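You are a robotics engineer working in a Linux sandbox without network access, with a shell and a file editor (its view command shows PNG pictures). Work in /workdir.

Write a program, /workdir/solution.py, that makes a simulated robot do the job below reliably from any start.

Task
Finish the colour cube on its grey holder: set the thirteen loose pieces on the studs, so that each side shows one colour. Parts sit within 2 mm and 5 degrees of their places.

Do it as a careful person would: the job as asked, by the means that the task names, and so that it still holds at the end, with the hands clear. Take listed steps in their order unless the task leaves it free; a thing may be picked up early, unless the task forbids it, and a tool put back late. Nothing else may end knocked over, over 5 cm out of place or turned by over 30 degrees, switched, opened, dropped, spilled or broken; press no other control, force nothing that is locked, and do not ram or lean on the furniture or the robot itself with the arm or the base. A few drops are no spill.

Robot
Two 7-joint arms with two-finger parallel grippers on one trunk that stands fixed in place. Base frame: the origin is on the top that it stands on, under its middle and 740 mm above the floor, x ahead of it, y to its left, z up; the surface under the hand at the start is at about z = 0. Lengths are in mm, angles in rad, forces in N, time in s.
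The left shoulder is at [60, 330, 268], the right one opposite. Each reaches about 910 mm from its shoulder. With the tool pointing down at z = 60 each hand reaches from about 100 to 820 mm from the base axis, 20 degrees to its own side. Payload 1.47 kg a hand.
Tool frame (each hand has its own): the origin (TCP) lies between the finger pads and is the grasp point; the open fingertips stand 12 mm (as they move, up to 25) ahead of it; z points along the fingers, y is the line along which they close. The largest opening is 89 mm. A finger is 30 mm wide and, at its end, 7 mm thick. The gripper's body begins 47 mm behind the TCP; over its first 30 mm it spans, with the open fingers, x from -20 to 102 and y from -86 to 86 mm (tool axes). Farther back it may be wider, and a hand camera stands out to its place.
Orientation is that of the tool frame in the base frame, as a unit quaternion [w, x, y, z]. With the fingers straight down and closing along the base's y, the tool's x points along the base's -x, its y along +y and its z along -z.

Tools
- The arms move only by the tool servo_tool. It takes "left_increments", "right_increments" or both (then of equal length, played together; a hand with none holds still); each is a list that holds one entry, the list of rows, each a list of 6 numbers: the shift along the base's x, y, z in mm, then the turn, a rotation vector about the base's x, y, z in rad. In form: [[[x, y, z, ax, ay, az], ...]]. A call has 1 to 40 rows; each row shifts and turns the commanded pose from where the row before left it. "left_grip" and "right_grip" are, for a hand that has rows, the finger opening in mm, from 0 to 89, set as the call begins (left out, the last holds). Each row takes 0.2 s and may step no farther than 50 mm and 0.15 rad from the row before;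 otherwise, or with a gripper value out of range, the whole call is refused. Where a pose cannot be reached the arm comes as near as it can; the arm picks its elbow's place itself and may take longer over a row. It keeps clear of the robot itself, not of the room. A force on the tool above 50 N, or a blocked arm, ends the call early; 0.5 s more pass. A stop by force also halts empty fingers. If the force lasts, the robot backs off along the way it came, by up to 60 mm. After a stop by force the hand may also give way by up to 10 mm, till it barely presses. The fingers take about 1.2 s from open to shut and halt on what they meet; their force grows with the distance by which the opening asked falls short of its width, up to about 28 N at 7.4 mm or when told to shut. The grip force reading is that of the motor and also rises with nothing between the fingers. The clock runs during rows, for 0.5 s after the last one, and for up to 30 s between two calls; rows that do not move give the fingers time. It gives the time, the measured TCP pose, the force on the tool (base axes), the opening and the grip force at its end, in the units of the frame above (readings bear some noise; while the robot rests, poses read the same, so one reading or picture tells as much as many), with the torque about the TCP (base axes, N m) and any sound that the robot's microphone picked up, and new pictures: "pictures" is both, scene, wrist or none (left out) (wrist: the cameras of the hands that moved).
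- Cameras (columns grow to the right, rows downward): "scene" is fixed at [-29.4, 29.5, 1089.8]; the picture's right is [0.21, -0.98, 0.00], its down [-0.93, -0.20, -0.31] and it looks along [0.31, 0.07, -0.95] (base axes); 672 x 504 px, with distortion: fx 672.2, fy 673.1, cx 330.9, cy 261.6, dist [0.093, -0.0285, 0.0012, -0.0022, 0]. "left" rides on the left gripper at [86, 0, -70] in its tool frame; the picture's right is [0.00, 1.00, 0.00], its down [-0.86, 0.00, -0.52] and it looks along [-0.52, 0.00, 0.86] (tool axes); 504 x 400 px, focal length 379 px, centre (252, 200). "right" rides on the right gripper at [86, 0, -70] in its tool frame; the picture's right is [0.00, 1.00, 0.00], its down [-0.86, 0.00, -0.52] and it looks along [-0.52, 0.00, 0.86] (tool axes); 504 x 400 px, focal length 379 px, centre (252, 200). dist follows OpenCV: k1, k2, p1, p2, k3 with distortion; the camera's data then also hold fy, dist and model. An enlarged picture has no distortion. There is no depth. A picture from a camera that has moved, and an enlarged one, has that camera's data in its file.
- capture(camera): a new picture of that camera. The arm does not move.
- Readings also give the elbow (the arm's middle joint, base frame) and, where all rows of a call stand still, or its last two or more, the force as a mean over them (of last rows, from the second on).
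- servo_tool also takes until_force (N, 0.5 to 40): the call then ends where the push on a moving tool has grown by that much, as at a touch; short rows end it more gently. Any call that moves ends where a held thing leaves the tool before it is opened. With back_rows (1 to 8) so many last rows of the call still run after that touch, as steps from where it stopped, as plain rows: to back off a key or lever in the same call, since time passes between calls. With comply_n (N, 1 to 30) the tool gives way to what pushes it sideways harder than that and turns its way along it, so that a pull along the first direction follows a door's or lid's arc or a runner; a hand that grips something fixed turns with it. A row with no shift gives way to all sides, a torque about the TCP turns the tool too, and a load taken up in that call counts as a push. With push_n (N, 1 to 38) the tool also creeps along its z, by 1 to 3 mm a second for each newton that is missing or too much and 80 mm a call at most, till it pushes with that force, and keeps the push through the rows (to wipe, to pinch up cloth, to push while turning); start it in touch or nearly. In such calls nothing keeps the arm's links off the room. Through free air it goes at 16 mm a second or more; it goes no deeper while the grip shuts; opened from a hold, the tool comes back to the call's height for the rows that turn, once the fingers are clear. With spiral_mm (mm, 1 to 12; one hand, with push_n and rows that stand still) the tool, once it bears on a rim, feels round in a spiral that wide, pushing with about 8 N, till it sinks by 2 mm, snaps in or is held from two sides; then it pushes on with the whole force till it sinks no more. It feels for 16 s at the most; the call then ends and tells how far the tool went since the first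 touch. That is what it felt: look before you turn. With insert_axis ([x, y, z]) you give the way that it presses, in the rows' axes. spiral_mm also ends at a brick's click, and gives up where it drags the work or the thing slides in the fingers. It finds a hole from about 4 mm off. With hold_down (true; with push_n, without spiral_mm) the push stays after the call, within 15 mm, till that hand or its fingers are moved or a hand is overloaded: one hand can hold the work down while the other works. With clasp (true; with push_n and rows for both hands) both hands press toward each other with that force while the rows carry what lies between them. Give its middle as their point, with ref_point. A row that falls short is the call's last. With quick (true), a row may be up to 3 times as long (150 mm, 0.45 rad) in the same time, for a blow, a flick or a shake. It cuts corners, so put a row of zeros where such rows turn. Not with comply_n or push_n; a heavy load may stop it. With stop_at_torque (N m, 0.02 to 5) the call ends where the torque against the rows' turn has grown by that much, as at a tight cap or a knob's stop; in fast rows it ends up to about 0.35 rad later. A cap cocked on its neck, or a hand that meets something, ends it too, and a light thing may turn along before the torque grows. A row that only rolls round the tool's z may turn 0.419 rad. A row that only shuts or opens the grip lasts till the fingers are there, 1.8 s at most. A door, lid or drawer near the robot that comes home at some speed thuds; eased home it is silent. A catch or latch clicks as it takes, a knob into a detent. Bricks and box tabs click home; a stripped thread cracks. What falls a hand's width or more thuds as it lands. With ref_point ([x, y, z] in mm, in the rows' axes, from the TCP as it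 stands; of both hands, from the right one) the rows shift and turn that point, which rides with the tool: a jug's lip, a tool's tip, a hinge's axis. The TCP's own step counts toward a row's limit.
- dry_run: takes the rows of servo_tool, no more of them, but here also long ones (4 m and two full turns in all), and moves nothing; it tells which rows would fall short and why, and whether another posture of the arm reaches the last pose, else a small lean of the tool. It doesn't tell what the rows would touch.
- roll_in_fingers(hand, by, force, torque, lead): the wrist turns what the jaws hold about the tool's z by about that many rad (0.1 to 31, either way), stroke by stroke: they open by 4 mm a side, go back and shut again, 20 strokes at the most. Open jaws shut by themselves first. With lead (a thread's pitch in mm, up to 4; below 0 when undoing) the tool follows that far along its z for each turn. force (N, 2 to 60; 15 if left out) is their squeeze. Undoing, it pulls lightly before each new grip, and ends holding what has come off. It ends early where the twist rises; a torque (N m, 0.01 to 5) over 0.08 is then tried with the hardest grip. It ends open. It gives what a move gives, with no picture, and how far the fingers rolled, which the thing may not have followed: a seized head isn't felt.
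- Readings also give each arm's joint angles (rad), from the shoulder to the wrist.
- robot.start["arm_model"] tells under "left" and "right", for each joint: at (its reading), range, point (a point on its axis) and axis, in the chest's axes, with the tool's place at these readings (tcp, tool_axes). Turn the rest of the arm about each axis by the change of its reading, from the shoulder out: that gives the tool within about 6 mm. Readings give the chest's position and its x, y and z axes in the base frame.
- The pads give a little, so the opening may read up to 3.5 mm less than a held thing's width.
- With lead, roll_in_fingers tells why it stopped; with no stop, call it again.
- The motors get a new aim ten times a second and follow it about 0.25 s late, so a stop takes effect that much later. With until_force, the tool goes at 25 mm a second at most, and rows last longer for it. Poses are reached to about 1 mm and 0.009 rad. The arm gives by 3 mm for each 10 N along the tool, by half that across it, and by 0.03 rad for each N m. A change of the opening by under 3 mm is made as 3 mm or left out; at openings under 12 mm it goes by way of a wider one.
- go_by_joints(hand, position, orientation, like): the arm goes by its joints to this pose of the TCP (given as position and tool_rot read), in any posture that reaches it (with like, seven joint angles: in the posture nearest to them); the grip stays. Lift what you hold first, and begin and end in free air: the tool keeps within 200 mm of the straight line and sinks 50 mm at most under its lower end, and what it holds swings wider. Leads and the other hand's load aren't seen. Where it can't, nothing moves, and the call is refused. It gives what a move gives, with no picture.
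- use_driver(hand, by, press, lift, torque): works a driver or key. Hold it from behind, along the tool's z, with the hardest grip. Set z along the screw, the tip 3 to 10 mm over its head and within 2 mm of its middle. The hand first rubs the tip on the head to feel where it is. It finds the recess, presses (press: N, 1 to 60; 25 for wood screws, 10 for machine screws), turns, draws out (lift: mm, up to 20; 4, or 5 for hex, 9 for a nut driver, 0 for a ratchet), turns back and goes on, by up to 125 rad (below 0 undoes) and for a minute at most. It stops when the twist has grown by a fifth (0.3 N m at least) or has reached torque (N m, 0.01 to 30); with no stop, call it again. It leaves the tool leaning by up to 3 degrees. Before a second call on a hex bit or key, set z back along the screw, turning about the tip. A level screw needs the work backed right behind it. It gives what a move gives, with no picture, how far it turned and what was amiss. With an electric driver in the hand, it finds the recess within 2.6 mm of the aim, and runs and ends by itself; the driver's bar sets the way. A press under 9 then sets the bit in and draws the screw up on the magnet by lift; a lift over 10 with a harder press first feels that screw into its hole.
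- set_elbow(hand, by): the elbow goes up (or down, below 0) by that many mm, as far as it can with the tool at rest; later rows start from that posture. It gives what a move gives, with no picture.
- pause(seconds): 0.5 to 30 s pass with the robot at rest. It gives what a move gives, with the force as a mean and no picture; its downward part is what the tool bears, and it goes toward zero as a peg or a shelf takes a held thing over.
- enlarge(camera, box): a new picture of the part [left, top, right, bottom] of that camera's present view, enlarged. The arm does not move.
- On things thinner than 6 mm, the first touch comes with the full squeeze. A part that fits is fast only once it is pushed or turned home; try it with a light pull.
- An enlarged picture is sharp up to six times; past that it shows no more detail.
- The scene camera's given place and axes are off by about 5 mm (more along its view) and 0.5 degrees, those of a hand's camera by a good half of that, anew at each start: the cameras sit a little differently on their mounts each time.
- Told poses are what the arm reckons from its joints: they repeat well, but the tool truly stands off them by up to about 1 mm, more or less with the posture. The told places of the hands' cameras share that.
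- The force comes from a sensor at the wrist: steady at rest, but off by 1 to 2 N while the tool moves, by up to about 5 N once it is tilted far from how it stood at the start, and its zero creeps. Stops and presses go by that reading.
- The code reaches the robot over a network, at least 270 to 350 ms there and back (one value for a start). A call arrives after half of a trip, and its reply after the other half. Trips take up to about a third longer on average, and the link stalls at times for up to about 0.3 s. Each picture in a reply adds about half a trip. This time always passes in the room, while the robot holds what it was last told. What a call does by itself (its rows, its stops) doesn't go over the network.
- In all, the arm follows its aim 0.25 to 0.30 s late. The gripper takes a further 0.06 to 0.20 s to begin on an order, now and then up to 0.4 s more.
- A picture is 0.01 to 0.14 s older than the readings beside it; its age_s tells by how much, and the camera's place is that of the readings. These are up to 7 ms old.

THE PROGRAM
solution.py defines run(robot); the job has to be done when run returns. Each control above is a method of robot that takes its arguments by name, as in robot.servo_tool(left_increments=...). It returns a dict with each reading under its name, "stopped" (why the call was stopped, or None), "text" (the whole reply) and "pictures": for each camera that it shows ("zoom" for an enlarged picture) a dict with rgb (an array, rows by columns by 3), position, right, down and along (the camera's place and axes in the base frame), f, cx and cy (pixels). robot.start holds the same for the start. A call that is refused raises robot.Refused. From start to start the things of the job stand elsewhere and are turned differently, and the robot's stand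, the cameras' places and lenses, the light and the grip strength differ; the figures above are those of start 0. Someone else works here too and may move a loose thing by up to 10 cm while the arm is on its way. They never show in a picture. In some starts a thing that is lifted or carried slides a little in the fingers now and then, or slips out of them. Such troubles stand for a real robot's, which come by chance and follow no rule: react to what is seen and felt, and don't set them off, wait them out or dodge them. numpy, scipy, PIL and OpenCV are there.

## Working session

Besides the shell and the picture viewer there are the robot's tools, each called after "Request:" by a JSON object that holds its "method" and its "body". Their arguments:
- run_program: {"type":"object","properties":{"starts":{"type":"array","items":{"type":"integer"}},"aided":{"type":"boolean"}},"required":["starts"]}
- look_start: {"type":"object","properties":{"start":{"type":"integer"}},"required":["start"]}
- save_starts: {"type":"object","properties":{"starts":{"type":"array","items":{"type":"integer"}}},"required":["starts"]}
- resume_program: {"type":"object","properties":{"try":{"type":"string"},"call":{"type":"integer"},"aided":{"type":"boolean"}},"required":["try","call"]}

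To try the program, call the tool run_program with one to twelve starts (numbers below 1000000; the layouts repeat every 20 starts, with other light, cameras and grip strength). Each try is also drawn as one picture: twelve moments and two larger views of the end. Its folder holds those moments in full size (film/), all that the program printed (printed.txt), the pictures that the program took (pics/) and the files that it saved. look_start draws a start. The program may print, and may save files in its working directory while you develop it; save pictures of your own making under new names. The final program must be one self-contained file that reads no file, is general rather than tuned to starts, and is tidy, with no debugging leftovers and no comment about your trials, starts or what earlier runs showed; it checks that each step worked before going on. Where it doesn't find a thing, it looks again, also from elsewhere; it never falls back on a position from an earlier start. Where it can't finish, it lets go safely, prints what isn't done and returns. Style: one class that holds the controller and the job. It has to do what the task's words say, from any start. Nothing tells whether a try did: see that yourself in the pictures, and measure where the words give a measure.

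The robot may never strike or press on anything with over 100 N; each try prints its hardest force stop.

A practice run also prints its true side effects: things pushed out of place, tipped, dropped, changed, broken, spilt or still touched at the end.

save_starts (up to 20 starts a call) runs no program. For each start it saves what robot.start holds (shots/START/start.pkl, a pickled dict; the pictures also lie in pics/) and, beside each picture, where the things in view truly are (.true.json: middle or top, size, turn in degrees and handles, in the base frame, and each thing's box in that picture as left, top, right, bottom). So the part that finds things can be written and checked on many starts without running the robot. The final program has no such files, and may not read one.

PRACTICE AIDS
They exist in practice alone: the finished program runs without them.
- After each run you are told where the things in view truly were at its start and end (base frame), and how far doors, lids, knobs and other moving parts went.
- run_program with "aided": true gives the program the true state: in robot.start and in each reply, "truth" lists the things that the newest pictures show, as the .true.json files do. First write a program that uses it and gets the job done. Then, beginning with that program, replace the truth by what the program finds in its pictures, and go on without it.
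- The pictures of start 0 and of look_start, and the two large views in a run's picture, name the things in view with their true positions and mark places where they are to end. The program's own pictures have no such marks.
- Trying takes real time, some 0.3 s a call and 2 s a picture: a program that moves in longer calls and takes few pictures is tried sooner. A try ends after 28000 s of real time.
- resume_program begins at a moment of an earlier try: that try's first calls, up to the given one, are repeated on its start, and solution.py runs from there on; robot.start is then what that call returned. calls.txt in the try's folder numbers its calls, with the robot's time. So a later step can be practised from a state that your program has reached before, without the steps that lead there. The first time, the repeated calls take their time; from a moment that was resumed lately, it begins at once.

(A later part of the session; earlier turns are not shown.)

Request:
{"method": "run_program", "body": {"starts": [0], "aided": true}}

```text
start 0: the program ran to its end; ended at 18 s after 13 calls; force stops 0; side effects: none; picture: runs/002_start0/film.png
truly, at the start (base frame, mm): studded piece middle [311.0, -48.0, 17.0], turned -98.0 degrees; studded piece middle [191.0, 179.0, 17.0], turned -126.0 degrees; studded piece middle [395.0, -46.0, 17.0], turned -90.0 degrees; studded piece middle [199.0, 258.0, 17.0], turned -97.0 degrees; plain piece middle [158.0, -17.0, 12.0], turned 147.0 degrees; edge piece middle [314.0, 409.0, 12.0], turned 108.0 degrees; edge piece middle [367.0, 215.0, 12.0], turned -174.0 degrees; edge piece middle [445.0, 94.0, 12.0], turned 74.0 degrees; edge piece middle [278.0, 484.0, 12.0], turned 1.0 degrees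; corner piece middle [333.0, -193.0, 12.0], turned -87.0 degrees; corner piece middle [206.0, 37.0, 12.0], turned 26.0 degrees; corner piece middle [523.0, -196.0, 12.0], turned -1.0 degrees; corner piece middle [463.0, -14.0, 12.0], turned 169.0 degrees; cube leaflet middle [633.0, 90.0, 133.0], turned -90.0 degrees; tennis ball middle [513.0, 383.0, 33.0], turned 62.0 degrees
truly, at the end (base frame, mm): studded piece middle [311.0, -48.0, 17.0], turned -98.0 degrees; studded piece middle [191.0, 179.0, 17.0], turned -126.0 degrees; studded piece middle [395.0, -46.0, 17.0], turned -90.0 degrees; studded piece middle [199.0, 258.0, 17.0], turned -97.0 degrees; plain piece middle [158.0, -17.0, 12.0], turned 147.0 degrees; edge piece middle [314.0, 409.0, 12.0], turned 108.0 degrees; edge piece middle [367.0, 215.0, 12.0], turned -174.0 degrees; edge piece middle [445.0, 94.0, 12.0], turned 74.0 degrees; edge piece middle [278.0, 484.0, 12.0], turned 1.0 degrees; corner piece middle [333.0, -193.0, 12.0], turned -87.0 degrees; corner piece middle [206.0, 37.0, 12.0], turned 26.0 degrees; corner piece middle [523.0, -196.0, 12.0], turned -1.0 degrees; corner piece middle [463.0, -14.0, 12.0], turned 169.0 degrees; cube leaflet middle [633.0, 90.0, 133.0], turned -90.0 degrees; tennis ball middle [513.0, 383.0, 33.0], turned 62.0 degrees
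41, 0.202, 0.112, 2.157, -0.026, 0.782, -2.072]
right_elbow: [119.9, -237.0, 543.9]
right joints allow a turn about the tool's z of: [5.236, -1.047]
chest position: [-0.2, 0.1, 268.1]
chest axes: [[1.0, 0.0, 0.0], [0.0, 1.0, 0.0], [0.0, 0.0, 1.0]]
t: 13.1
left_position: [330.2, 399.8, 359.8]
left_tool_rot: [0.0, 0.0, 1.0, 0.0]
left_force: [0.2, -0.2, -0.1]
left_torque: [0.02, 0.02, 0.0]
left_opening: 88.8
left_gripper_force: 0.1
left_joint angles: [1.126, -1.105, -0.665, 2.176, -0.621, 1.899, -2.581]
left_elbow: [-15.0, 564.0, 436.0]
right_position: [300.3, 90.6, 110.5]
right_tool_rot: [-0.001, 0.0, 1.0, -0.002]
right_force: [0.2, 0.0, 0.2]
right_torque: [0.01, 0.04, 0.02]
right_opening: 23.7
right_gripper_force: 0.1
right_joint angles: [0.942, 0.209, 0.112, 2.145, -0.033, 0.794, -2.066]
right_elbow: [120.9, -236.0, 543.9]
right joints allow a turn about the tool's z of: [5.236, -1.047]
chest position: [-0.2, 0.1, 268.1]
chest axes: [[1.0, 0.0, 0.0], [0.0, 1.0, 0.0], [0.0, 0.0, 1.0]]
t: 14.3
left_position: [330.2, 399.8, 359.8]
left_tool_rot: [0.0, 0.0, 1.0, 0.0]
left_force: [0.3, -0.1, -0.1]
left_torque: [0.01, 0.03, 0.0]
left_opening: 88.8
left_gripper_force: 0.0
left_joint angles: [1.126, -1.105, -0.665, 2.176, -0.621, 1.899, -2.581]
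left_elbow: [-15.0, 564.0, 436.0]
right_position: [299.5, 89.2, 109.4]
right_tool_rot: [0.003, 0.0, 1.0, 0.004]
right_force: [0.3, 0.2, 0.4]
right_torque: [-0.03, 0.04, 0.01]
right_opening: 23.7
right_gripper_force: 0.1
right_joint angles: [0.942, 0.199, 0.112, 2.164, -0.033, 0.77, -2.065]
right_elbow: [119.1, -238.1, 545.0]
right joints allow a turn about the tool's z of: [5.236, -1.047]
chest position: [-0.2, 0.1, 268.1]
chest axes: [[1.0, 0.0, 0.0], [0.0, 1.0, 0.0], [0.0, 0.0, 1.0]]
t: 18.0
left_position: [330.2, 399.8, 359.8]
left_tool_rot: [0.0, 0.0, 1.0, 0.0]
left_force: [0.2, 0.1, 0.0]
left_torque: [-0.01, 0.02, 0.0]
left_opening: 88.8
left_gripper_force: 0.0
left_joint angles: [1.126, -1.105, -0.665, 2.176, -0.621, 1.899, -2.581]
left_elbow: [-15.0, 564.0, 436.0]
right_position: [330.5, 91.7, 110.2]
right_tool_rot: [0.001, -0.707, 0.707, -0.003]
right_force: [0.2, -0.3, 0.3]
right_torque: [0.02, 0.02, 0.02]
right_opening: 39.6
right_gripper_force: 0.0
right_joint angles: [-0.18, 0.881, 1.408, 2.009, -0.976, 1.183, -3.063]
right_elbow: [296.9, -320.1, 448.1]
right joints allow a turn about the tool's z of: [6.283, 0.0]
chest position: [-0.2, 0.1, 268.1]
chest axes: [[1.0, 0.0, 0.0], [0.0, 1.0, 0.0], [0.0, 0.0, 1.0]]
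```

```bash
cd /workdir; ls -R runs/002_start0 | head -80; cat runs/002_start0/calls.txt; head -c 7000 runs/002_start0/printed.txt
```

```text
runs/002_start0:
calls.txt
film
film.png
pics
printed.txt
solution.py

runs/002_start0/film:
00_0s.png
01_0s.png
02_5s.png
03_5s.png
04_11s.png
05_11s.png
06_14s.png
07_14s.png
08_18s.png
09_18s.png
10_18s.png
11_18s.png

runs/002_start0/pics:
000_left.json
000_left.png
000_right.json
000_right.png
000_scene.json
000_scene.png
002_right.json
002_right.png
002_scene.json
002_scene.png
003_zoom.json
003_zoom.png
004_zoom.json
004_zoom.png
005_zoom.json
005_zoom.png
006_zoom.json
006_zoom.png
007_zoom.json
007_zoom.png
008_right.json
008_right.png
009_zoom.json
009_zoom.png
010_right.json
010_right.png
012_right.json
012_right.png
013_right.json
013_right.png
013_scene.json
013_scene.png
014_right.json
014_right.png
014_scene.json
014_scene.png
1 2.7 s servo_tool
2 4.8 s servo_tool
3 5.5 s enlarge
4 5.9 s enlarge
5 6.4 s enlarge
6 6.9 s enlarge
7 7.3 s enlarge
8 9.2 s servo_tool
9 9.7 s enlarge
10 11.1 s servo_tool
11 13.1 s servo_tool
12 14.3 s servo_tool
13 18.0 s servo_tool
dict_keys(['stopped', 'text', 't', 'left_position', 'left_tool_rot', 'left_force', 'left_torque', 'left_opening', 'left_gripper_force', 'left_joint angles', 'left_elbow', 'right_position', 'right_tool_rot', 'right_force', 'right_torque', 'right_opening', 'right_gripper_force', 'right_joint angles', 'right_elbow', 'chest position', 'chest axes', 'truth', 'pictures', 'arm_model'])
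[{'name': 'studded piece', 'centre': [311.0, -48.0, 17.0], 'size': [24.0, 24.0, 33.0], 'yaw': -98.0, 'tilt': 0, 'foot_top_z': [0.0, 33.0]}, {'name': 'studded piece', 'centre': [191.0, 179.0, 17.0], 'size': [24.0, 24.0, 33.0], 'yaw': -126.0, 'tilt': 0, 'foot_top_z': [0.0, 33.0]}, {'name': 'studded piece', 'centre': [395.0, -46.0, 17.0], 'size': [24.0, 24.0, 33.0], 'yaw': -90.0, 'tilt': 0, 'foot_top_z': [0.0, 33.0]}, {'name': 'studded piece', 'centre': [199.0, 258.0, 17.0], 'size': [24.0, 24.0, 33.0], 'yaw': -97.0, 'tilt': 0, 'foot_top_z': [0.0, 33.0]}, {'name': 'plain piece', 'centre': [158.0, -17.0, 12.0], 'size': [24.0, 24.0, 25.0], 'yaw': 147.0, 'tilt': 0, 'foot_top_z': [0.0, 25.0]}, {'name': 'edge piece', 'centre': [314.0, 409.0, 12.0], 'size': [24.0, 24.0, 25.0], 'yaw': 108.0, 'tilt': 0, 'foot_top_z': [0.0, 25.0]}, {'name': 'edge piece', 'centre': [367.0, 215.0, 12.0], 'size': [24.0, 24.0, 25.0], 'yaw': -174.0, 'tilt': 0, 'foot_top_z': [0.0, 25.0]}, {'name': 'edge piece', 'centre': [445.0, 94.0, 12.0], 'size': [24.0, 24.0, 25.0], 'yaw': 74.0, 'tilt': 0, 'foot_top_z': [0.0, 25.0]}, {'name': 'edge piece', 'centre': [278.0, 484.0, 12.0], 'size': [24.0, 24.0, 25.0], 'yaw': 1.0, 'tilt': 0, 'foot_top_z': [0.0, 25.0]}, {'name': 'corner piece', 'centre': [333.0, -193.0, 12.0], 'size': [24.0, 24.0, 25.0], 'yaw': -87.0, 'tilt': 0, 'foot_top_z': [0.0, 25.0]}, {'name': 'corner piece', 'centre': [206.0, 37.0, 12.0], 'size': [24.0, 24.0, 25.0], 'yaw': 26.0, 'tilt': 0, 'foot_top_z': [0.0, 25.0]}, {'name': 'corner piece', 'centre': [523.0, -196.0, 12.0], 'size': [24.0, 24.0, 25.0], 'yaw': -1.0, 'tilt': 0, 'foot_top_z': [0.0, 25.0]}, {'name': 'corner piece', 'centre': [463.0, -14.0, 12.0], 'size': [24.0, 24.0, 25.0], 'yaw': 169.0, 'tilt': 0, 'foot_top_z': [0.0, 25.0]}, {'name': 'cube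 leaflet', 'centre': [633.0, 90.0, 133.0], 'size': [420.0, 193.0, 265.0], 'yaw': -90.0, 'tilt': 0, 'foot_top_z': [0.0, 265.0]}, {'name': 'tennis ball', 'centre': [513.0, 383.0, 33.0], 'size': [66.0, 66.0, 66.0], 'yaw': 62.0, 'tilt': 0, 'foot_top_z': [0.0, 66.0]}]
['Refused', '_answer', '_n', 'start']
t: 2.7
left_position: [330.1, 399.8, 359.8]
left_tool_rot: [0.0, 0.0, 1.0, 0.0]
left_force: [0.0, 0.0, 0.1]
left_torque: [0.0, 0.0, 0.0]
left_opening: 88.8
left_gripper_force: 0.0
left_joint angles: [1.126, -1.105, -0.665, 2.176, -0.621, 1.901, -2.581]
left_elbow: [-15.1, 563.9, 436.0]
right_position: [377.8, -100.7, 320.4]
right_tool_rot: [0.001, -0.003, 1.0, -0.001]
right_force: [-0.1, 0.0, -0.1]
right_torque: [0.01, -0.01, 0.0]
right_opening: 88.8
right_gripper_force: 0.1
right_joint angles: [0.894, -0.305, -0.227, 2.079, -0.073, 1.361, -2.457]
right_elbow: [44.8, -367.8, 562.9]
left joints allow a turn about the tool's z of: [1.222, -6.283]
chest position: [-0.2, 0.1, 268.1]
chest axes: [[1.0, 0.0, 0.0], [0.0, 1.0, 0.0], [0.0, 0.0, 1.0]]
t: 4.8
left_position: [330.2, 399.8, 359.8]
left_tool_rot: [0.0, 0.0, 1.0, 0.0]
left_force: [0.2, -0.2, 0.3]
left_torque: [0.02, 0.02, 0.0]
left_opening: 88.8
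left_gripper_force: 0.0
left_joint angles: [1.126, -1.105, -0.665, 2.176, -0.621, 1.899, -2.581]
left_elbow: [-15.1, 564.1, 437.0]
right_position: [400.1, 90.4, 260.1]
right_tool_rot: [0.215, 0.002, 0.977, -0.003]
right_force: [0.2, 0.3, 0.2]
right_torque: [-0.04, 0.04, 0.0]
right_opening: 88.8
right_gripper_force: 0.1
right_joint angles: [0.981, 0.058, 0.037, 1.972, -0.468, 0.932, -1.873]
right_elbow: [97.0, -271.0, 557.9]
right joints allow a turn about the tool's z of: [4.887, -1.047]
chest position: [-0.2, 0.1, 268.1]
chest axes: [[1.0, 0.0, 0.0], [0.0, 1.0, 0.0], [0.0, 0.0, 1.0]]
[{'name': 'studded piece', 'centre': [311.0, -48.0, 17.0], 'size': [24.0, 24.0, 33.0], 'yaw': -98.0, 'tilt': 0, 'foot_top_z': [0.0, 33.0]}, {'name': 'studded piece', 'centre': [191.0, 179.0, 17.0], 'size': [24.0, 24.0, 33.0], 'yaw': -126.0, 'tilt': 0, 'foot_top_z': [0.0, 33.0]}, {'name': 'studded piece', 'centre': [395.0, -46.0, 17.0], 'size': [24.0, 24.0, 33.0], 'yaw': -90.0, 'tilt': 0, 'foot_top_z': [0.0, 33.0]}, {'name': 'studded piece', 'centre': [199.0, 258.0, 17.0], 'size': [24.0, 24.0, 33.0], 'yaw': -97.0, 'tilt': 0, 'foot_top_z': [0.0, 33.0]}, {'name': 'plain piece', 'centre': [158.0, -17.0, 12.0], 'size': [24.0, 24.0, 25.0], 'yaw': 147.0, 'tilt': 0, 'foot_top_z': [0.0, 25.0]}, {'name': 'edge piece', 'centre': [314.0, 409.0, 12.0], 'size': [24.0, 24.0, 25.0], 'yaw': 108.0, 'tilt': 0, 'foot_top_z': [0.0, 25.0]}, {'name': 'edge piece', 'centre': [367.0, 215.0, 12.0], 'size': [24.0, 24.0, 25.0], 'yaw': -174.0, 'tilt': 0, 'foot_top_z': [0.0, 25.0]}, {'name': 'edge piece', 'centre': [445.0, 94.0, 12.0], 'size': [24.0, 24.0, 25.0], 'yaw': 74.0, 'tilt': 0, 'foot_top_z': [0.0, 25.0]}, {'name': 'edge piece', 'centre': [278.0, 484.0, 12.0], 'size': [24.0, 24.0, 25.0], 'yaw': 1.0, 'tilt': 0, 'foot_top_z':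 [0.0, 25.0]}, {'name': 'corner piece', 'centre': [333.0, -193.0, 12.0], 'size': [24.0, 24.0, 25.0], 'yaw': -87.0, 'tilt': 0, 'foot_top_z': [0.0, 25.0]}, {'name': 'corner piece', 'centre': [206.0, 37.0, 12.0], 'size': [24.0, 24.0, 25.0], 'yaw': 26.0, 'tilt': 0, 'foot_top_z': [0.0, 25.0]}, {'name': 'corner piece', 'centre': [463.0, -14.0, 12.0], 'size': [24.0, 24.0, 25.0], 'yaw': 169.0, 'tilt': 0, 'foot_top_z': [0.0, 25.0]}, {'name': 'cube leaflet', 'centre': [633.0, 90.0, 133.0], 'size': [420.0, 193.0, 265.0], 'yaw': -90.0, 'tilt': 0, 'foot_top_z': [0.0, 265.0]}, {'name': 'tennis ball', 'centre': [513.0, 383.0, 33.0], 'size': [66.0, 66.0, 66.0], 'yaw': 62.0, 'tilt': 0, 'foot_top_z': [0.0, 66.0]}]
2.00 times; it has an f, cx and cy of its own {'position': array([293.2,  89.4, 287.7]), 'right': array([ 0.0022,  1.    , -0.0016]), 'down': array([5.586e-01, 1.000e-04, 8.294e-01]), 'along': array([ 0.8294, -0.0027, -0.5586]), 'f': 757.5, 'cx': 504.0, 'cy': 400.0, 'age_s': 0.024, 'rgb': (400, 504, 3)}
2.00 times; it has an f, cx and cy of its own {'position': array([293.1,  89.4, 287.8]), 'right': array([ 0.0021,  1.    , -0.0015]), 'down': array([0.5586, 0.    , 0.8294]), 'along': array([ 0.8294, -0.0026, -0.5586]), 'f': 757.5, 'cx': 0.0, 'cy': 400.0, 'age_s': 0.049, 'rgb': (400, 504, 3)}
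2.00 times; it has an f, cx and cy of its own {'position': array([293.1,  89.4, 287.8]), 'right': array([ 0.0022,  1.    , -0.0015]), 'down': array([0.5587, 0.    , 0.8294]), 'along': array([ 0.8294, -0.0027, -0.5587]), 'f': 757.5, 'cx': 504.0, 'cy': 0.0, 'age_s': 0.04, 'rgb': (400, 504, 3)}
2.00 times; it has an f, cx and cy of its own {'position': array([293.2,  89.4, 287.7]), 'right': array([ 0.0022,  1.    , -0.0016]), 'down': array([5.587e-01, 1.000e-04, 8.294e-01]), 'along': 
```

View /workdir/runs/002_start0/film.png

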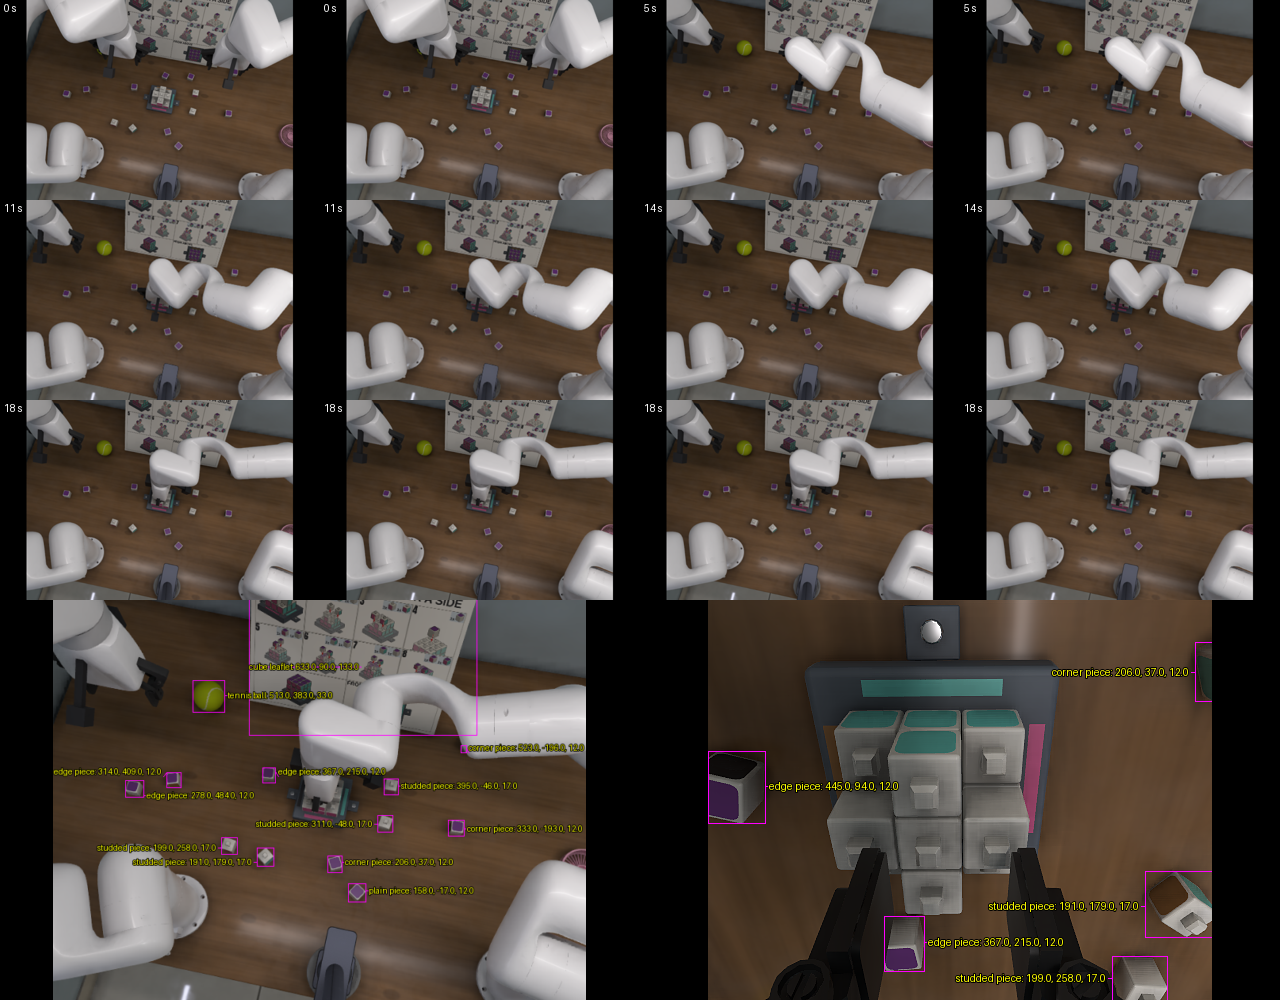

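```bash
cd /workdir; python3 -c "
import cv2,numpy as np
p='runs/002_start0/pics/'
i=[cv2.imread(p+f'00{k}_zoom.png') for k in (3,4,5,6)]
m=np.vstack([np.hstack(i[:2]),np.hstack(i[2:])])[::-1,::-1]
cv2.imwrite('view/a.png',cv2.resize(cv2.convertScaleAbs(m,alpha=1.5),None,fx=1.3,fy=1.3,interpolation=cv2.INTER_CUBIC))
i=[cv2.imread(p+k+'.png') for k in ('008_right','009_zoom','010_right','013_right')]
m=np.vstack([np.hstack(i[:2]),np.hstack(i[2:])])
cv2.imwrite('view/b.png',m)
"
```

```text
(no output)
```

View /workdir/view/a.png

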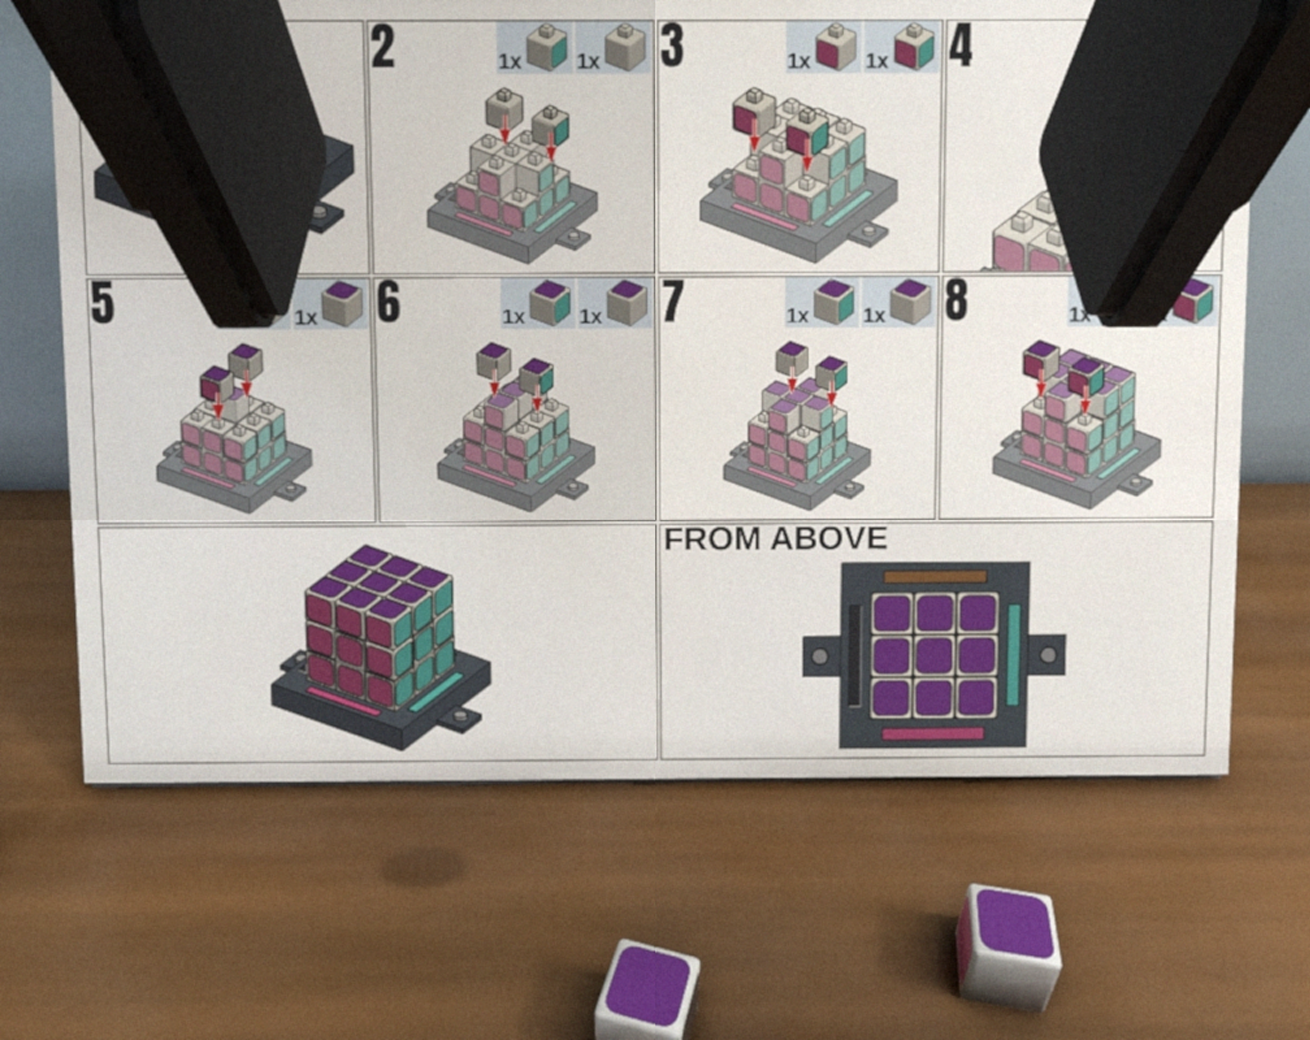

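View /workdir/view/b.png

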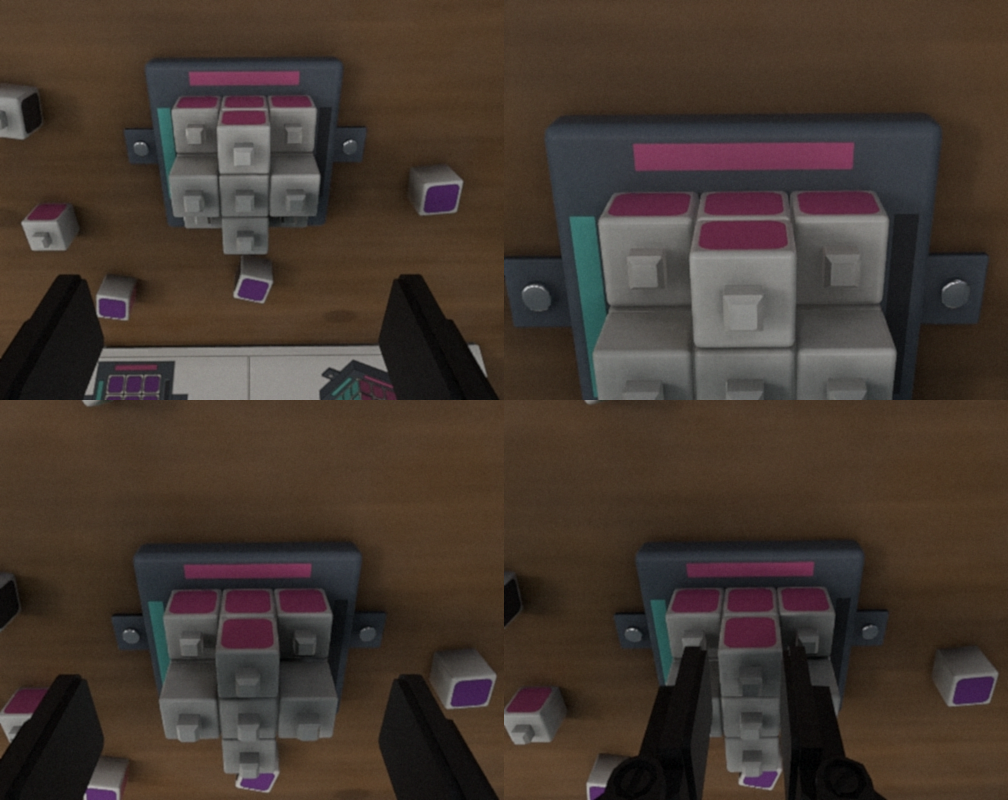

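```bash
cd /workdir; mkdir -p dev; cat > dev/base.py <<'EOF'
import numpy as np, pickle, time, cv2
from scipy.spatial.transform import Rotation as Rot
np.set_printoptions(precision=2,suppress=True,linewidth=200)
def rot(q): return Rot.from_quat([q[1],q[2],q[3],q[0]])
DOWN=np.diag([-1.,1,-1])
def R_of(yaw,pitch=0):
    return Rot.from_euler('z',yaw,degrees=True).as_matrix()@Rot.from_euler('y',pitch,degrees=True).as_matrix()@DOWN
class C:
    def __init__(s,r):
        s.r=r; s.last=r.start; s.log=[]
        s.cmd={h:(np.array(s.last[h+'_position']),rot(s.last[h+'_tool_rot']).as_matrix()) for h in ('left','right')}
    def sync(s,h):
        s.cmd[h]=(np.array(s.last[h+'_position']),rot(s.last[h+'_tool_rot']).as_matrix())
    def show(s,h,tag=''):
        l=s.last; p,R=s.cmd[h]
        e=np.array(l[h+'_position'])-p; w=(rot(l[h+'_tool_rot'])*Rot.from_matrix(R).inv()).as_rotvec()*1000
        extra=[x for x in l['text'].split('\n') if not x.startswith(('left','right','chest','t:'))]
        print(tag,'t',l['t'],'p',l[h+'_position'],'e',e,'w',w.round(0),'F',l[h+'_force'],'o',l[h+'_opening'],l[h+'_gripper_force'],l['stopped'] or '',extra or '')
    def move(s,h,p=None,R=None,grip=None,pictures='none',step=40,hold=0,tag='',quiet=False,**k):
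        p0,R0=s.cmd[h]
        p=p0 if p is None else np.array(p,float); R=R0 if R is None else R
        d=p-p0; w=Rot.from_matrix(R@R0.T).as_rotvec()
        n=int(max(1,np.ceil(np.linalg.norm(d)/step),np.ceil(np.linalg.norm(w)/0.14)))
        a={h+'_increments':[[list(np.r_[d,w]/n)]*n+[[0]*6]*hold]}
        if grip is not None: a[h+'_grip']=grip
        s.last=s.r.servo_tool(pictures=pictures,**a,**k)
        s.cmd[h]=(p,R)
        if not quiet: s.show(h,tag)
        if s.last['stopped'] or k: s.sync(h)
        if pictures!='none': s.keep(h,s.last['pictures'][h],tag)
        return s.last
    def keep(s,h,pic,tag):
        s.log.append(dict(pic,hand=h,tag=tag,tcp=s.last[h+'_position'],q=s.last[h+'_tool_rot'],opening=s.last[h+'_opening'],joints=s.last[h+'_joint angles']))
    def zoom(s,h,box,tag=''):
        z=s.r.enlarge(camera=h,box=[int(b) for b in box]); s.keep(h,z['pictures']['zoom'],tag)
    def save(s):
        pickle.dump(s.log,open('log.pkl','wb'))
def aim(P,yaw,pitch,dist):
    R=R_of(yaw,pitch); cam=np.array(P,float)-dist*R@np.array([-0.517,0,0.856])
    return cam-R@np.array([86,0,-70]),R
EOF
cat dev/base.py > solution.py; cat >> solution.py <<'EOF'
def run(robot):
    c=C(robot); h='right'
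    c.move('left',[330,400,360],R_of(0))
    c.move(h,[300,-120,100],R_of(0),tag='a')
    for i in range(3): c.move(h,tag='still')
    c.last=robot.pause(seconds=2); c.show(h,'pause')
    for d in ([0.3,0,0],)*4+([-0.3,0,0],)*4+([0,0.3,0],)*4+([0,-0.3,0],)*4+([0,0,-.5],)*3:
        c.move(h,c.cmd[h][0]+d,tag=str(d))
    for g in (89,60,40,30,24,12,0):
        c.move(h,[250,-120,35],grip=g,hold=5,quiet=True)
        c.move(h,[250,-120,0],until_force=3,step=1,tag=f'touch {g}')
        c.move(h,hold=2,tag='   hold')
    c.move(h,[250,-120,160],grip=89)
    P=[345,88,40]
    for yaw,pitch in ((0,0),(0,-25),(-45,-15),(-90,0),(-90,-25),(-180,0),(-180,25),(0,25)):
        p,R=aim(P,yaw,pitch,230)
        c.move(h,p,R,hold=2,pictures='wrist',tag=f'v{yaw},{pitch}')
        c.zoom(h,[126,100,378,300],'z')
        print(c.last[h+'_joint angles'])
    c.save()
EOF
```

```text
(no output)
```

Request:
{"method": "run_program", "body": {"starts": [0], "aided": true}}

```text
start 0: the program ran to its end; ended at 114 s after 63 calls; force stops 0; side effects: none; picture: runs/003_start0/film.png
truly, at the start (base frame, mm): studded piece middle [311.0, -48.0, 17.0], turned -98.0 degrees; studded piece middle [191.0, 179.0, 17.0], turned -126.0 degrees; studded piece middle [395.0, -46.0, 17.0], turned -90.0 degrees; studded piece middle [199.0, 258.0, 17.0], turned -97.0 degrees; plain piece middle [158.0, -17.0, 12.0], turned 147.0 degrees; edge piece middle [314.0, 409.0, 12.0], turned 108.0 degrees; edge piece middle [367.0, 215.0, 12.0], turned -174.0 degrees; edge piece middle [445.0, 94.0, 12.0], turned 74.0 degrees; edge piece middle [278.0, 484.0, 12.0], turned 1.0 degrees; corner piece middle [333.0, -193.0, 12.0], turned -87.0 degrees; corner piece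 middle [206.0, 37.0, 12.0], turned 26.0 degrees; corner piece middle [523.0, -196.0, 12.0], turned -1.0 degrees; corner piece middle [463.0, -14.0, 12.0], turned 169.0 degrees; cube leaflet middle [633.0, 90.0, 133.0], turned -90.0 degrees; tennis ball middle [513.0, 383.0, 33.0], turned 62.0 degrees
truly, at the end (base frame, mm): studded piece middle [311.0, -48.0, 17.0], turned -98.0 degrees; studded piece middle [191.0, 179.0, 17.0], turned -126.0 degrees; studded piece middle [395.0, -46.0, 17.0], turned -90.0 degrees; studded piece middle [199.0, 258.0, 17.0], turned -97.0 degrees; plain piece middle [158.0, -17.0, 12.0], turned 147.0 degrees; edge piece middle [314.0, 409.0, 12.0], turned 108.0 degrees; edge piece middle [367.0, 215.0, 12.0], turned -174.0 degrees; edge piece middle [445.0, 94.0, 12.0], turned 74.0 degrees; edge piece middle [278.0, 484.0, 12.0], turned 1.0 degrees; corner piece middle [333.0, -193.0, 12.0], turned -87.0 degrees; corner piece middle [206.0, 37.0, 12.0], turned 26.0 degrees; corner piece middle [463.0, -14.0, 12.0], turned 169.0 degrees; cube leaflet middle [633.0, 90.0, 133.0], turned -90.0 degrees; tennis ball middle [513.0, 383.0, 33.0], turned 62.0 degrees
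.5 p [249.8, -120.3, 25.4] e [0. 0. 0.] w [0. 0. 0.] F [-0.2, 0.1, 0.5] o 24.0 0.0  
touch 12 t 74.8 p [250.3, -119.7, 25.4] e [ 0.3  0.3 25.4] w [0. 0. 0.] F [0.1, 0.0, 0.9] o 12.0 0.1 stopped in row 12 (right hand): the force on the tool changed by as much as was asked; the commanded pose now lies on the row's line, as far along as the tool got ["stopped in row 12 (right hand): the force on the tool changed by as much as was asked; the commanded pose now lies on the row's line, as far along as the tool got"]
   hold t 76.3 p [250.3, -119.7, 25.4] e [0. 0. 0.] w [0. 0. 0.] F [0.0, 0.1, 0.8] o 12.0 0.0  
touch 0 t 81.8 p [250.0, -120.1, 24.6] e [ 0.  -0.1 24.6] w [0. 0. 0.] F [-0.1, 0.5, 0.4] o 0.0 22.9 stopped in row 13 (right hand): the force on the tool changed by as much as was asked; the commanded pose now lies on the row's line, as far along as the tool got ["stopped in row 13 (right hand): the force on the tool changed by as much as was asked; the commanded pose now lies on the row's line, as far along as the tool got"]
   hold t 83.3 p [250.0, -120.1, 24.6] e [0. 0. 0.] w [0. 0. 0.] F [-0.1, 0.3, 0.3] o 0.0 22.4  
 t 85.0 p [250.4, -119.9, 160.9] e [0.4 0.1 0.9] w [ 0. -0. -2.] F [-0.3, 0.1, 0.6] o 88.8 0.2  
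v0,0 t 87.4 p [311.3, 87.9, 166.7] e [-0.79 -0.1  -0.18] w [-4.  0. -2.] F [-0.2, 0.3, 0.3] o 88.8 0.1  
[1.012, 0.127, 0.019, 2.07, -0.005, 0.946, -2.107]
v0,-25 t 90.1 p [261.3, 88.0, 141.1] e [-0.25  0.    0.02] w [-0.  7.  2.] F [-0.4, 0.3, -0.2] o 88.8 0.1  
[1.168, 0.038, 0.096, 2.321, -0.628, 0.747, -1.419]
v-45,-15 t 93.2 p [298.7, 134.1, 154.2] e [-0.6   0.4   0.16] w [ 4.  4. -1.] F [-0.5, 0.2, 0.7] o 88.8 0.0  
[1.124, 0.319, 0.072, 1.843, -0.29, 1.1, -1.016]
v-90,0 t 96.5 p [344.9, 120.7, 167.1] e [-0.1  -0.21  0.22] w [ 3.  3. -3.] F [0.1, 0.1, 0.2] o 88.8 0.0  
[1.066, 0.267, -0.066, 1.885, 0.026, 0.988, -0.579]
v-90,-25 t 99.2 p [345.2, 171.7, 141.3] e [0.2  0.25 0.22] w [ 2.  1. -2.] F [-0.2, 0.0, 0.4] o 88.8 0.0  
[1.173, 0.822, -0.073, 1.073, -0.131, 1.642, -0.438]
v-180,0 t 103.5 p [376.9, 87.7, 166.6] e [-1.01 -0.3  -0.28] w [ 4.  6. -0.] F [0.1, -0.1, 0.3] o 88.8 0.1  
[1.19, 0.251, -0.293, 1.92, 0.093, 0.983, 0.855]
v-180,25 t 106.2 p [319.7, 87.7, 168.7] e [-1.5 -0.3 -0.2] w [ 4.  1. -1.] F [0.2, 0.2, 0.1] o 88.8 0.0  
[1.417, 0.045, -0.276, 2.244, -0.578, 0.747, 1.553]
v0,25 t 112.7 p [368.6, 87.9, 168.5] e [-0.2 -0.1 -0.4] w [2. 5. 2.] F [-0.4, 0.2, 0.2] o 88.8 0.0  
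[1.183, 0.508, -0.494, 1.581, 0.517, 1.485, -2.583]
```

```bash
cd /workdir; cut -c1-190 runs/003_start0/printed.txt | head -42; python3 -c "
import pickle,cv2,numpy as np
L=pickle.load(open('runs/003_start0/log.pkl','rb'))
z=[l['rgb'][...,::-1] for l in L if l['tag']=='z']
cv2.imwrite('view/a.png',np.vstack([np.hstack(z[:3]),np.hstack(z[3:6])]))
"
```

```text
 t 2.7 p [330.1, 399.8, 359.8] e [ 0.1 -0.2 -0.2] w [0. 0. 0.] F [0.0, 0.0, 0.1] o 88.8 0.0  
a t 4.9 p [299.7, -120.3, 100.6] e [-0.3 -0.3  0.6] w [ 2. -2.  0.] F [0.3, 0.2, 0.1] o 88.8 0.0  
still t 6.0 p [300.0, -120.3, 100.7] e [ 0.  -0.3  0.7] w [ 2. -2.  0.] F [0.3, 0.2, 0.1] o 88.8 0.0  
still t 7.1 p [299.9, -120.3, 100.7] e [-0.1 -0.3  0.7] w [ 2. -2.  0.] F [0.1, 0.3, 0.1] o 88.8 0.0  
still t 8.2 p [299.9, -120.3, 100.7] e [-0.1 -0.3  0.7] w [ 2. -2.  0.] F [0.2, 0.2, 0.0] o 88.8 0.0  
pause t 10.9 p [299.9, -120.3, 100.7] e [-0.1 -0.3  0.7] w [ 2. -2.  0.] F [0.2, 0.3, 0.1] o 88.8 0.0  
[0.3, 0, 0] t 12.1 p [299.9, -120.3, 100.7] e [-0.4 -0.3  0.7] w [ 2. -2.  0.] F [0.2, 0.2, 0.2] o 88.8 0.1  
[0.3, 0, 0] t 13.2 p [299.9, -120.3, 100.7] e [-0.7 -0.3  0.7] w [ 2. -2.  0.] F [0.4, 0.3, 0.0] o 88.8 0.0  
[0.3, 0, 0] t 14.2 p [301.0, -120.2, 100.7] e [ 0.1 -0.2  0.7] w [ 2. -2.  0.] F [-0.1, -0.1, 0.2] o 88.8 0.1  
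[0.3, 0, 0] t 15.3 p [300.9, -120.2, 100.6] e [-0.3 -0.2  0.6] w [ 2. -2.  0.] F [0.1, 0.0, 0.2] o 88.8 0.1  
[-0.3, 0, 0] t 16.4 p [300.9, -120.2, 100.6] e [-0.  -0.2  0.6] w [ 2. -2.  0.] F [0.1, -0.1, 0.1] o 88.8 0.0  
[-0.3, 0, 0] t 17.5 p [300.9, -120.2, 100.6] e [ 0.3 -0.2  0.6] w [ 2. -2.  0.] F [0.0, 0.0, 0.3] o 88.8 0.1  
[-0.3, 0, 0] t 18.6 p [300.0, -120.6, 100.5] e [-0.3 -0.6  0.5] w [ 2. -2.  0.] F [0.2, 0.0, 0.1] o 88.8 0.1  
[-0.3, 0, 0] t 19.7 p [300.0, -120.5, 100.5] e [ 0.  -0.5  0.5] w [ 2. -2.  0.] F [0.1, 0.2, 0.0] o 88.8 0.1  
[0, 0.3, 0] t 20.8 p [300.0, -120.5, 100.5] e [ 0.  -0.8  0.5] w [ 2. -2.  0.] F [0.1, 0.0, 0.0] o 88.8 0.1  
[0, 0.3, 0] t 21.9 p [299.7, -119.5, 100.7] e [-0.3 -0.1  0.7] w [ 2. -2.  0.] F [-0.1, 0.2, 0.3] o 88.8 0.0  
[0, 0.3, 0] t 23.0 p [299.7, -119.6, 100.6] e [-0.3 -0.5  0.6] w [ 2. -2.  0.] F [0.0, 0.3, 0.3] o 88.8 0.1  
[0, 0.3, 0] t 24.1 p [299.7, -119.6, 100.6] e [-0.3 -0.8  0.6] w [ 2. -2.  0.] F [-0.2, 0.1, 0.2] o 88.8 0.1  
[0, -0.3, 0] t 25.2 p [299.7, -119.6, 100.7] e [-0.3 -0.5  0.7] w [ 2. -2.  0.] F [0.1, 0.3, 0.2] o 88.8 0.0  
[0, -0.3, 0] t 26.2 p [299.7, -119.6, 100.6] e [-0.3 -0.2  0.6] w [ 2. -2.  0.] F [0.0, 0.2, 0.3] o 88.8 0.1  
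[0, -0.3, 0] t 27.4 p [299.7, -119.6, 100.7] e [-0.3  0.1  0.7] w [ 2. -2.  0.] F [0.1, 0.2, 0.4] o 88.8 0.1  
[0, -0.3, 0] t 28.4 p [300.0, -120.6, 100.5] e [ 0.  -0.6  0.5] w [ 2. -2.  0.] F [0.1, 0.1, 0.4] o 88.8 0.0  
[0, 0, -0.5] t 29.5 p [300.2, -120.4, 99.3] e [ 0.2 -0.4 -0.2] w [ 2. -2.  0.] F [0.1, 0.2, 0.2] o 88.8 0.1  
[0, 0, -0.5] t 30.6 p [300.2, -120.3, 99.4] e [ 0.2 -0.3  0.4] w [ 2. -2.  0.] F [0.0, 0.1, 0.3] o 88.8 0.0  
[0, 0, -0.5] t 31.7 p [299.8, -120.6, 98.3] e [-0.2 -0.6 -0.2] w [ 0. -2.  0.] F [0.0, 0.2, 0.5] o 88.8 0.1  
touch 89 t 40.1 p [250.0, -120.1, 12.4] e [ 0.  -0.1 12.4] w [ 0. -2.  0.] F [-0.3, 0.0, 0.9] o 88.8 0.0 stopped in row 25 (right hand): the force on the tool changed by as much as was asked
   hold t 41.6 p [250.0, -120.1, 12.4] e [0. 0. 0.] w [ 2. -0.  0.] F [-0.3, 0.1, 0.9] o 88.8 0.0  
touch 60 t 47.7 p [250.0, -119.8, 21.3] e [ 0.   0.2 21.3] w [0. 0. 0.] F [0.1, 0.1, 0.7] o 60.0 0.2 stopped in row 16 (right hand): the force on the tool changed by as much as was asked; th
   hold t 49.2 p [249.9, -119.9, 21.3] e [-0.1 -0.1  0. ] w [ 2. -0.  0.] F [0.2, 0.2, 0.8] o 60.0 0.1  
touch 40 t 54.5 p [249.7, -120.2, 24.4] e [-0.3 -0.2 24.4] w [0. 0. 0.] F [0.3, 0.5, 1.2] o 39.9 0.1 stopped in row 12 (right hand): the force on the tool changed by as much as was asked; th
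   hold t 56.0 p [249.7, -120.2, 24.4] e [0. 0. 0.] w [0. 0. 0.] F [0.3, 0.6, 1.5] o 39.9 0.0  
touch 30 t 61.3 p [250.1, -120.0, 25.1] e [ 0.1  0.  25.1] w [0. 0. 0.] F [-0.5, -0.1, 1.0] o 30.0 0.7 stopped in row 12 (right hand): the force on the tool changed by as much as was asked; 
   hold t 62.8 p [250.1, -120.0, 25.2] e [0.  0.  0.1] w [0. 0. 0.] F [-0.5, 0.0, 0.7] o 30.0 0.1  
touch 24 t 68.0 p [249.8, -120.3, 25.4] e [-0.2 -0.3 25.4] w [0. 0. 0.] F [-0.1, 0.3, 0.7] o 24.0 0.0 stopped in row 11 (right hand): the force on the tool changed by as much as was asked; t
   hold t 69.5 p [249.8, -120.3, 25.4] e [0. 0. 0.] w [0. 0. 0.] F [-0.2, 0.1, 0.5] o 24.0 0.0  
touch 12 t 74.8 p [250.3, -119.7, 25.4] e [ 0.3  0.3 25.4] w [0. 0. 0.] F [0.1, 0.0, 0.9] o 12.0 0.1 stopped in row 12 (right hand): the force on the tool changed by as much as was asked; th
   hold t 76.3 p [250.3, -119.7, 25.4] e [0. 0. 0.] w [0. 0. 0.] F [0.0, 0.1, 0.8] o 12.0 0.0  
touch 0 t 81.8 p [250.0, -120.1, 24.6] e [ 0.  -0.1 24.6] w [0. 0. 0.] F [-0.1, 0.5, 0.4] o 0.0 22.9 stopped in row 13 (right hand): the force on the tool changed by as much as was asked; th
   hold t 83.3 p [250.0, -120.1, 24.6] e [0. 0. 0.] w [0. 0. 0.] F [-0.1, 0.3, 0.3] o 0.0 22.4  
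 t 85.0 p [250.4, -119.9, 160.9] e [0.4 0.1 0.9] w [ 0. -0. -2.] F [-0.3, 0.1, 0.6] o 88.8 0.2  
v0,0 t 87.4 p [311.3, 87.9, 166.7] e [-0.79 -0.1  -0.18] w [-4.  0. -2.] F [-0.2, 0.3, 0.3] o 88.8 0.1  
[1.012, 0.127, 0.019, 2.07, -0.005, 0.946, -2.107]
```

View /workdir/view/a.png

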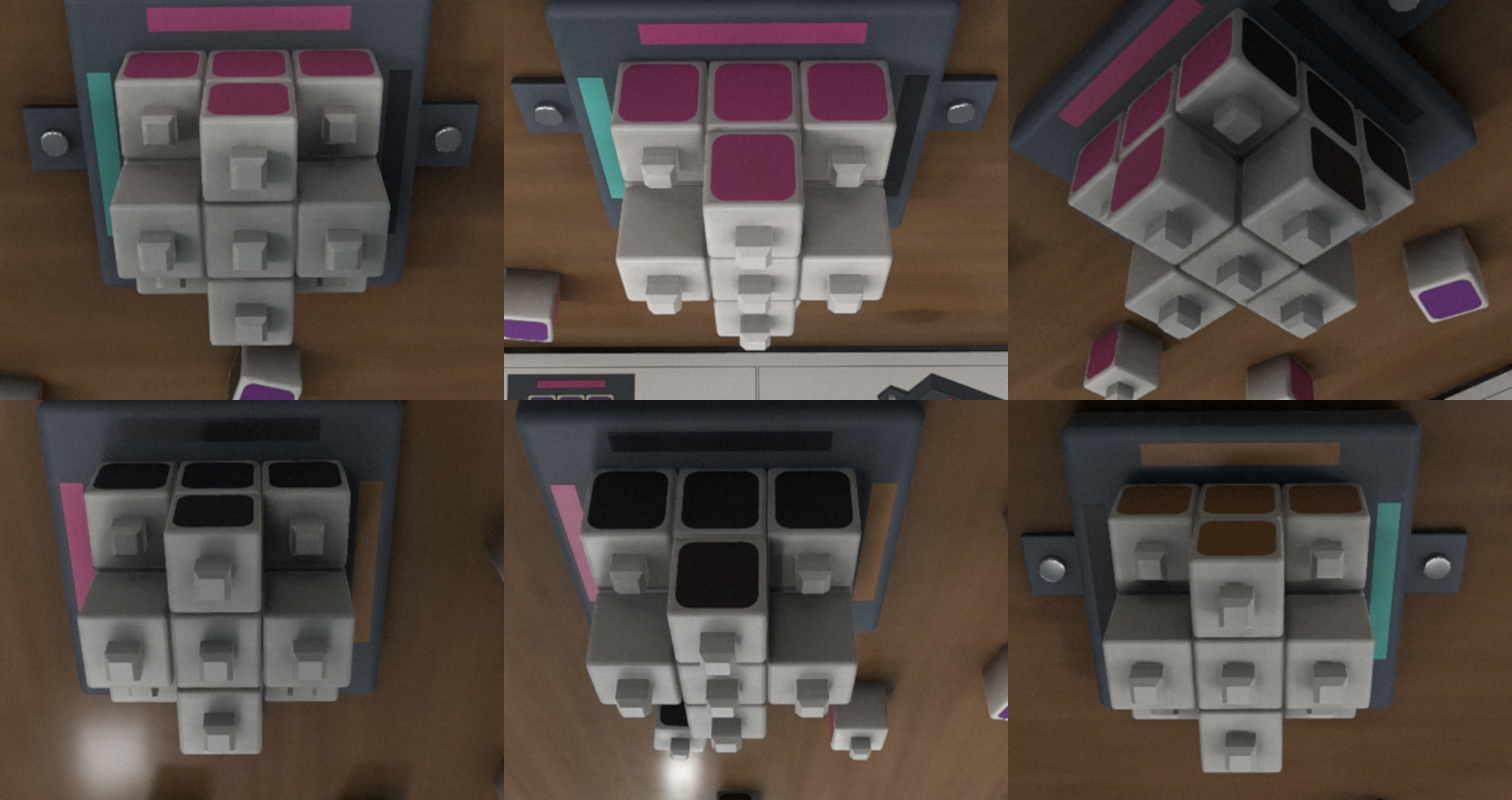

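```bash
cd /workdir; cat > dev/geo.py <<'EOF'
import pickle,cv2,numpy as np
from scipy.spatial.transform import Rotation as Rot
from scipy.optimize import least_squares
from scipy.ndimage import map_coordinates
np.set_printoptions(precision=2,suppress=True,linewidth=200)
L=pickle.load(open('runs/003_start0/log.pkl','rb'))
Z=[l for l in L if l['tag']=='z']
def proj(l,P):
    M=np.array([l['right'],l['down'],l['along']]); q=(P-l['position'])@M.T
    return np.stack([l['cx']+l['f']*q[...,0]/q[...,2],l['cy']+l['f']*q[...,1]/q[...,2]],-1)
def rect(l,o,u,v,size=60,res=10):
    a=(np.arange(size*res)-size*res/2+.5)/res
    P=np.array(o)+a[None,:,None]*np.array(u)+a[:,None,None]*np.array(v)
    uv=proj(l,P).astype(np.float32)-.5
    return cv2.remap(l['rgb'],uv[...,0],uv[...,1],cv2.INTER_CUBIC)
def tri(obs):
    def f(P): return np.concatenate([proj(Z[i],P)-np.array(uv) for i,uv in obs])
    r=least_squares(f,[340,90,40.]); return r.x,np.abs(r.fun).max()
if __name__=='__main__':
    print('screw r',tri([(0,(54,142)),(1,(545-504,114)),(5,(1437-1008,567-400))]))
    print('screw l',tri([(0,(447,139)),(1,(958-504,113)),(5,(1052-1008,569-400))]))
    print('stud c',tri([(0,(250,256)),(1,(754-504,298)),(2,(1240-1008,279)),(3,(216,661-400)),(4,(725-504,700-400)),(5,(1240-1008,682-400))]))
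    print('pink c',tri([(0,(249,99)),(1,(753-504,167)),(2,(1164-1008,158))]))
    print('pink low',tri([(0,(249,63)),(1,(752-504,92)),(2,(1151-1008,118))]))
    print('black c',tri([(3,(214,511-400)),(4,(717-504,573-400)),(2,(1338-1008,169))]))
EOF
python3 dev/geo.py
```

```text
screw r (array([338.57,  22.43,  10.41]), np.float64(13.27054653074515))
screw l (array([339.04, 153.94,  10.24]), np.float64(12.433010546594886))
stud c (array([337.63,  88.66,  75.1 ]), np.float64(13.7614637531737))
pink c (array([307.61,  87.07,  51.76]), np.float64(8.505041496445955))
pink low (array([302.95,  85.98,  33.99]), np.float64(2.1041466389364842))
black c (array([335.75, 125.12,  58.65]), np.float64(5.115612131014927))
```

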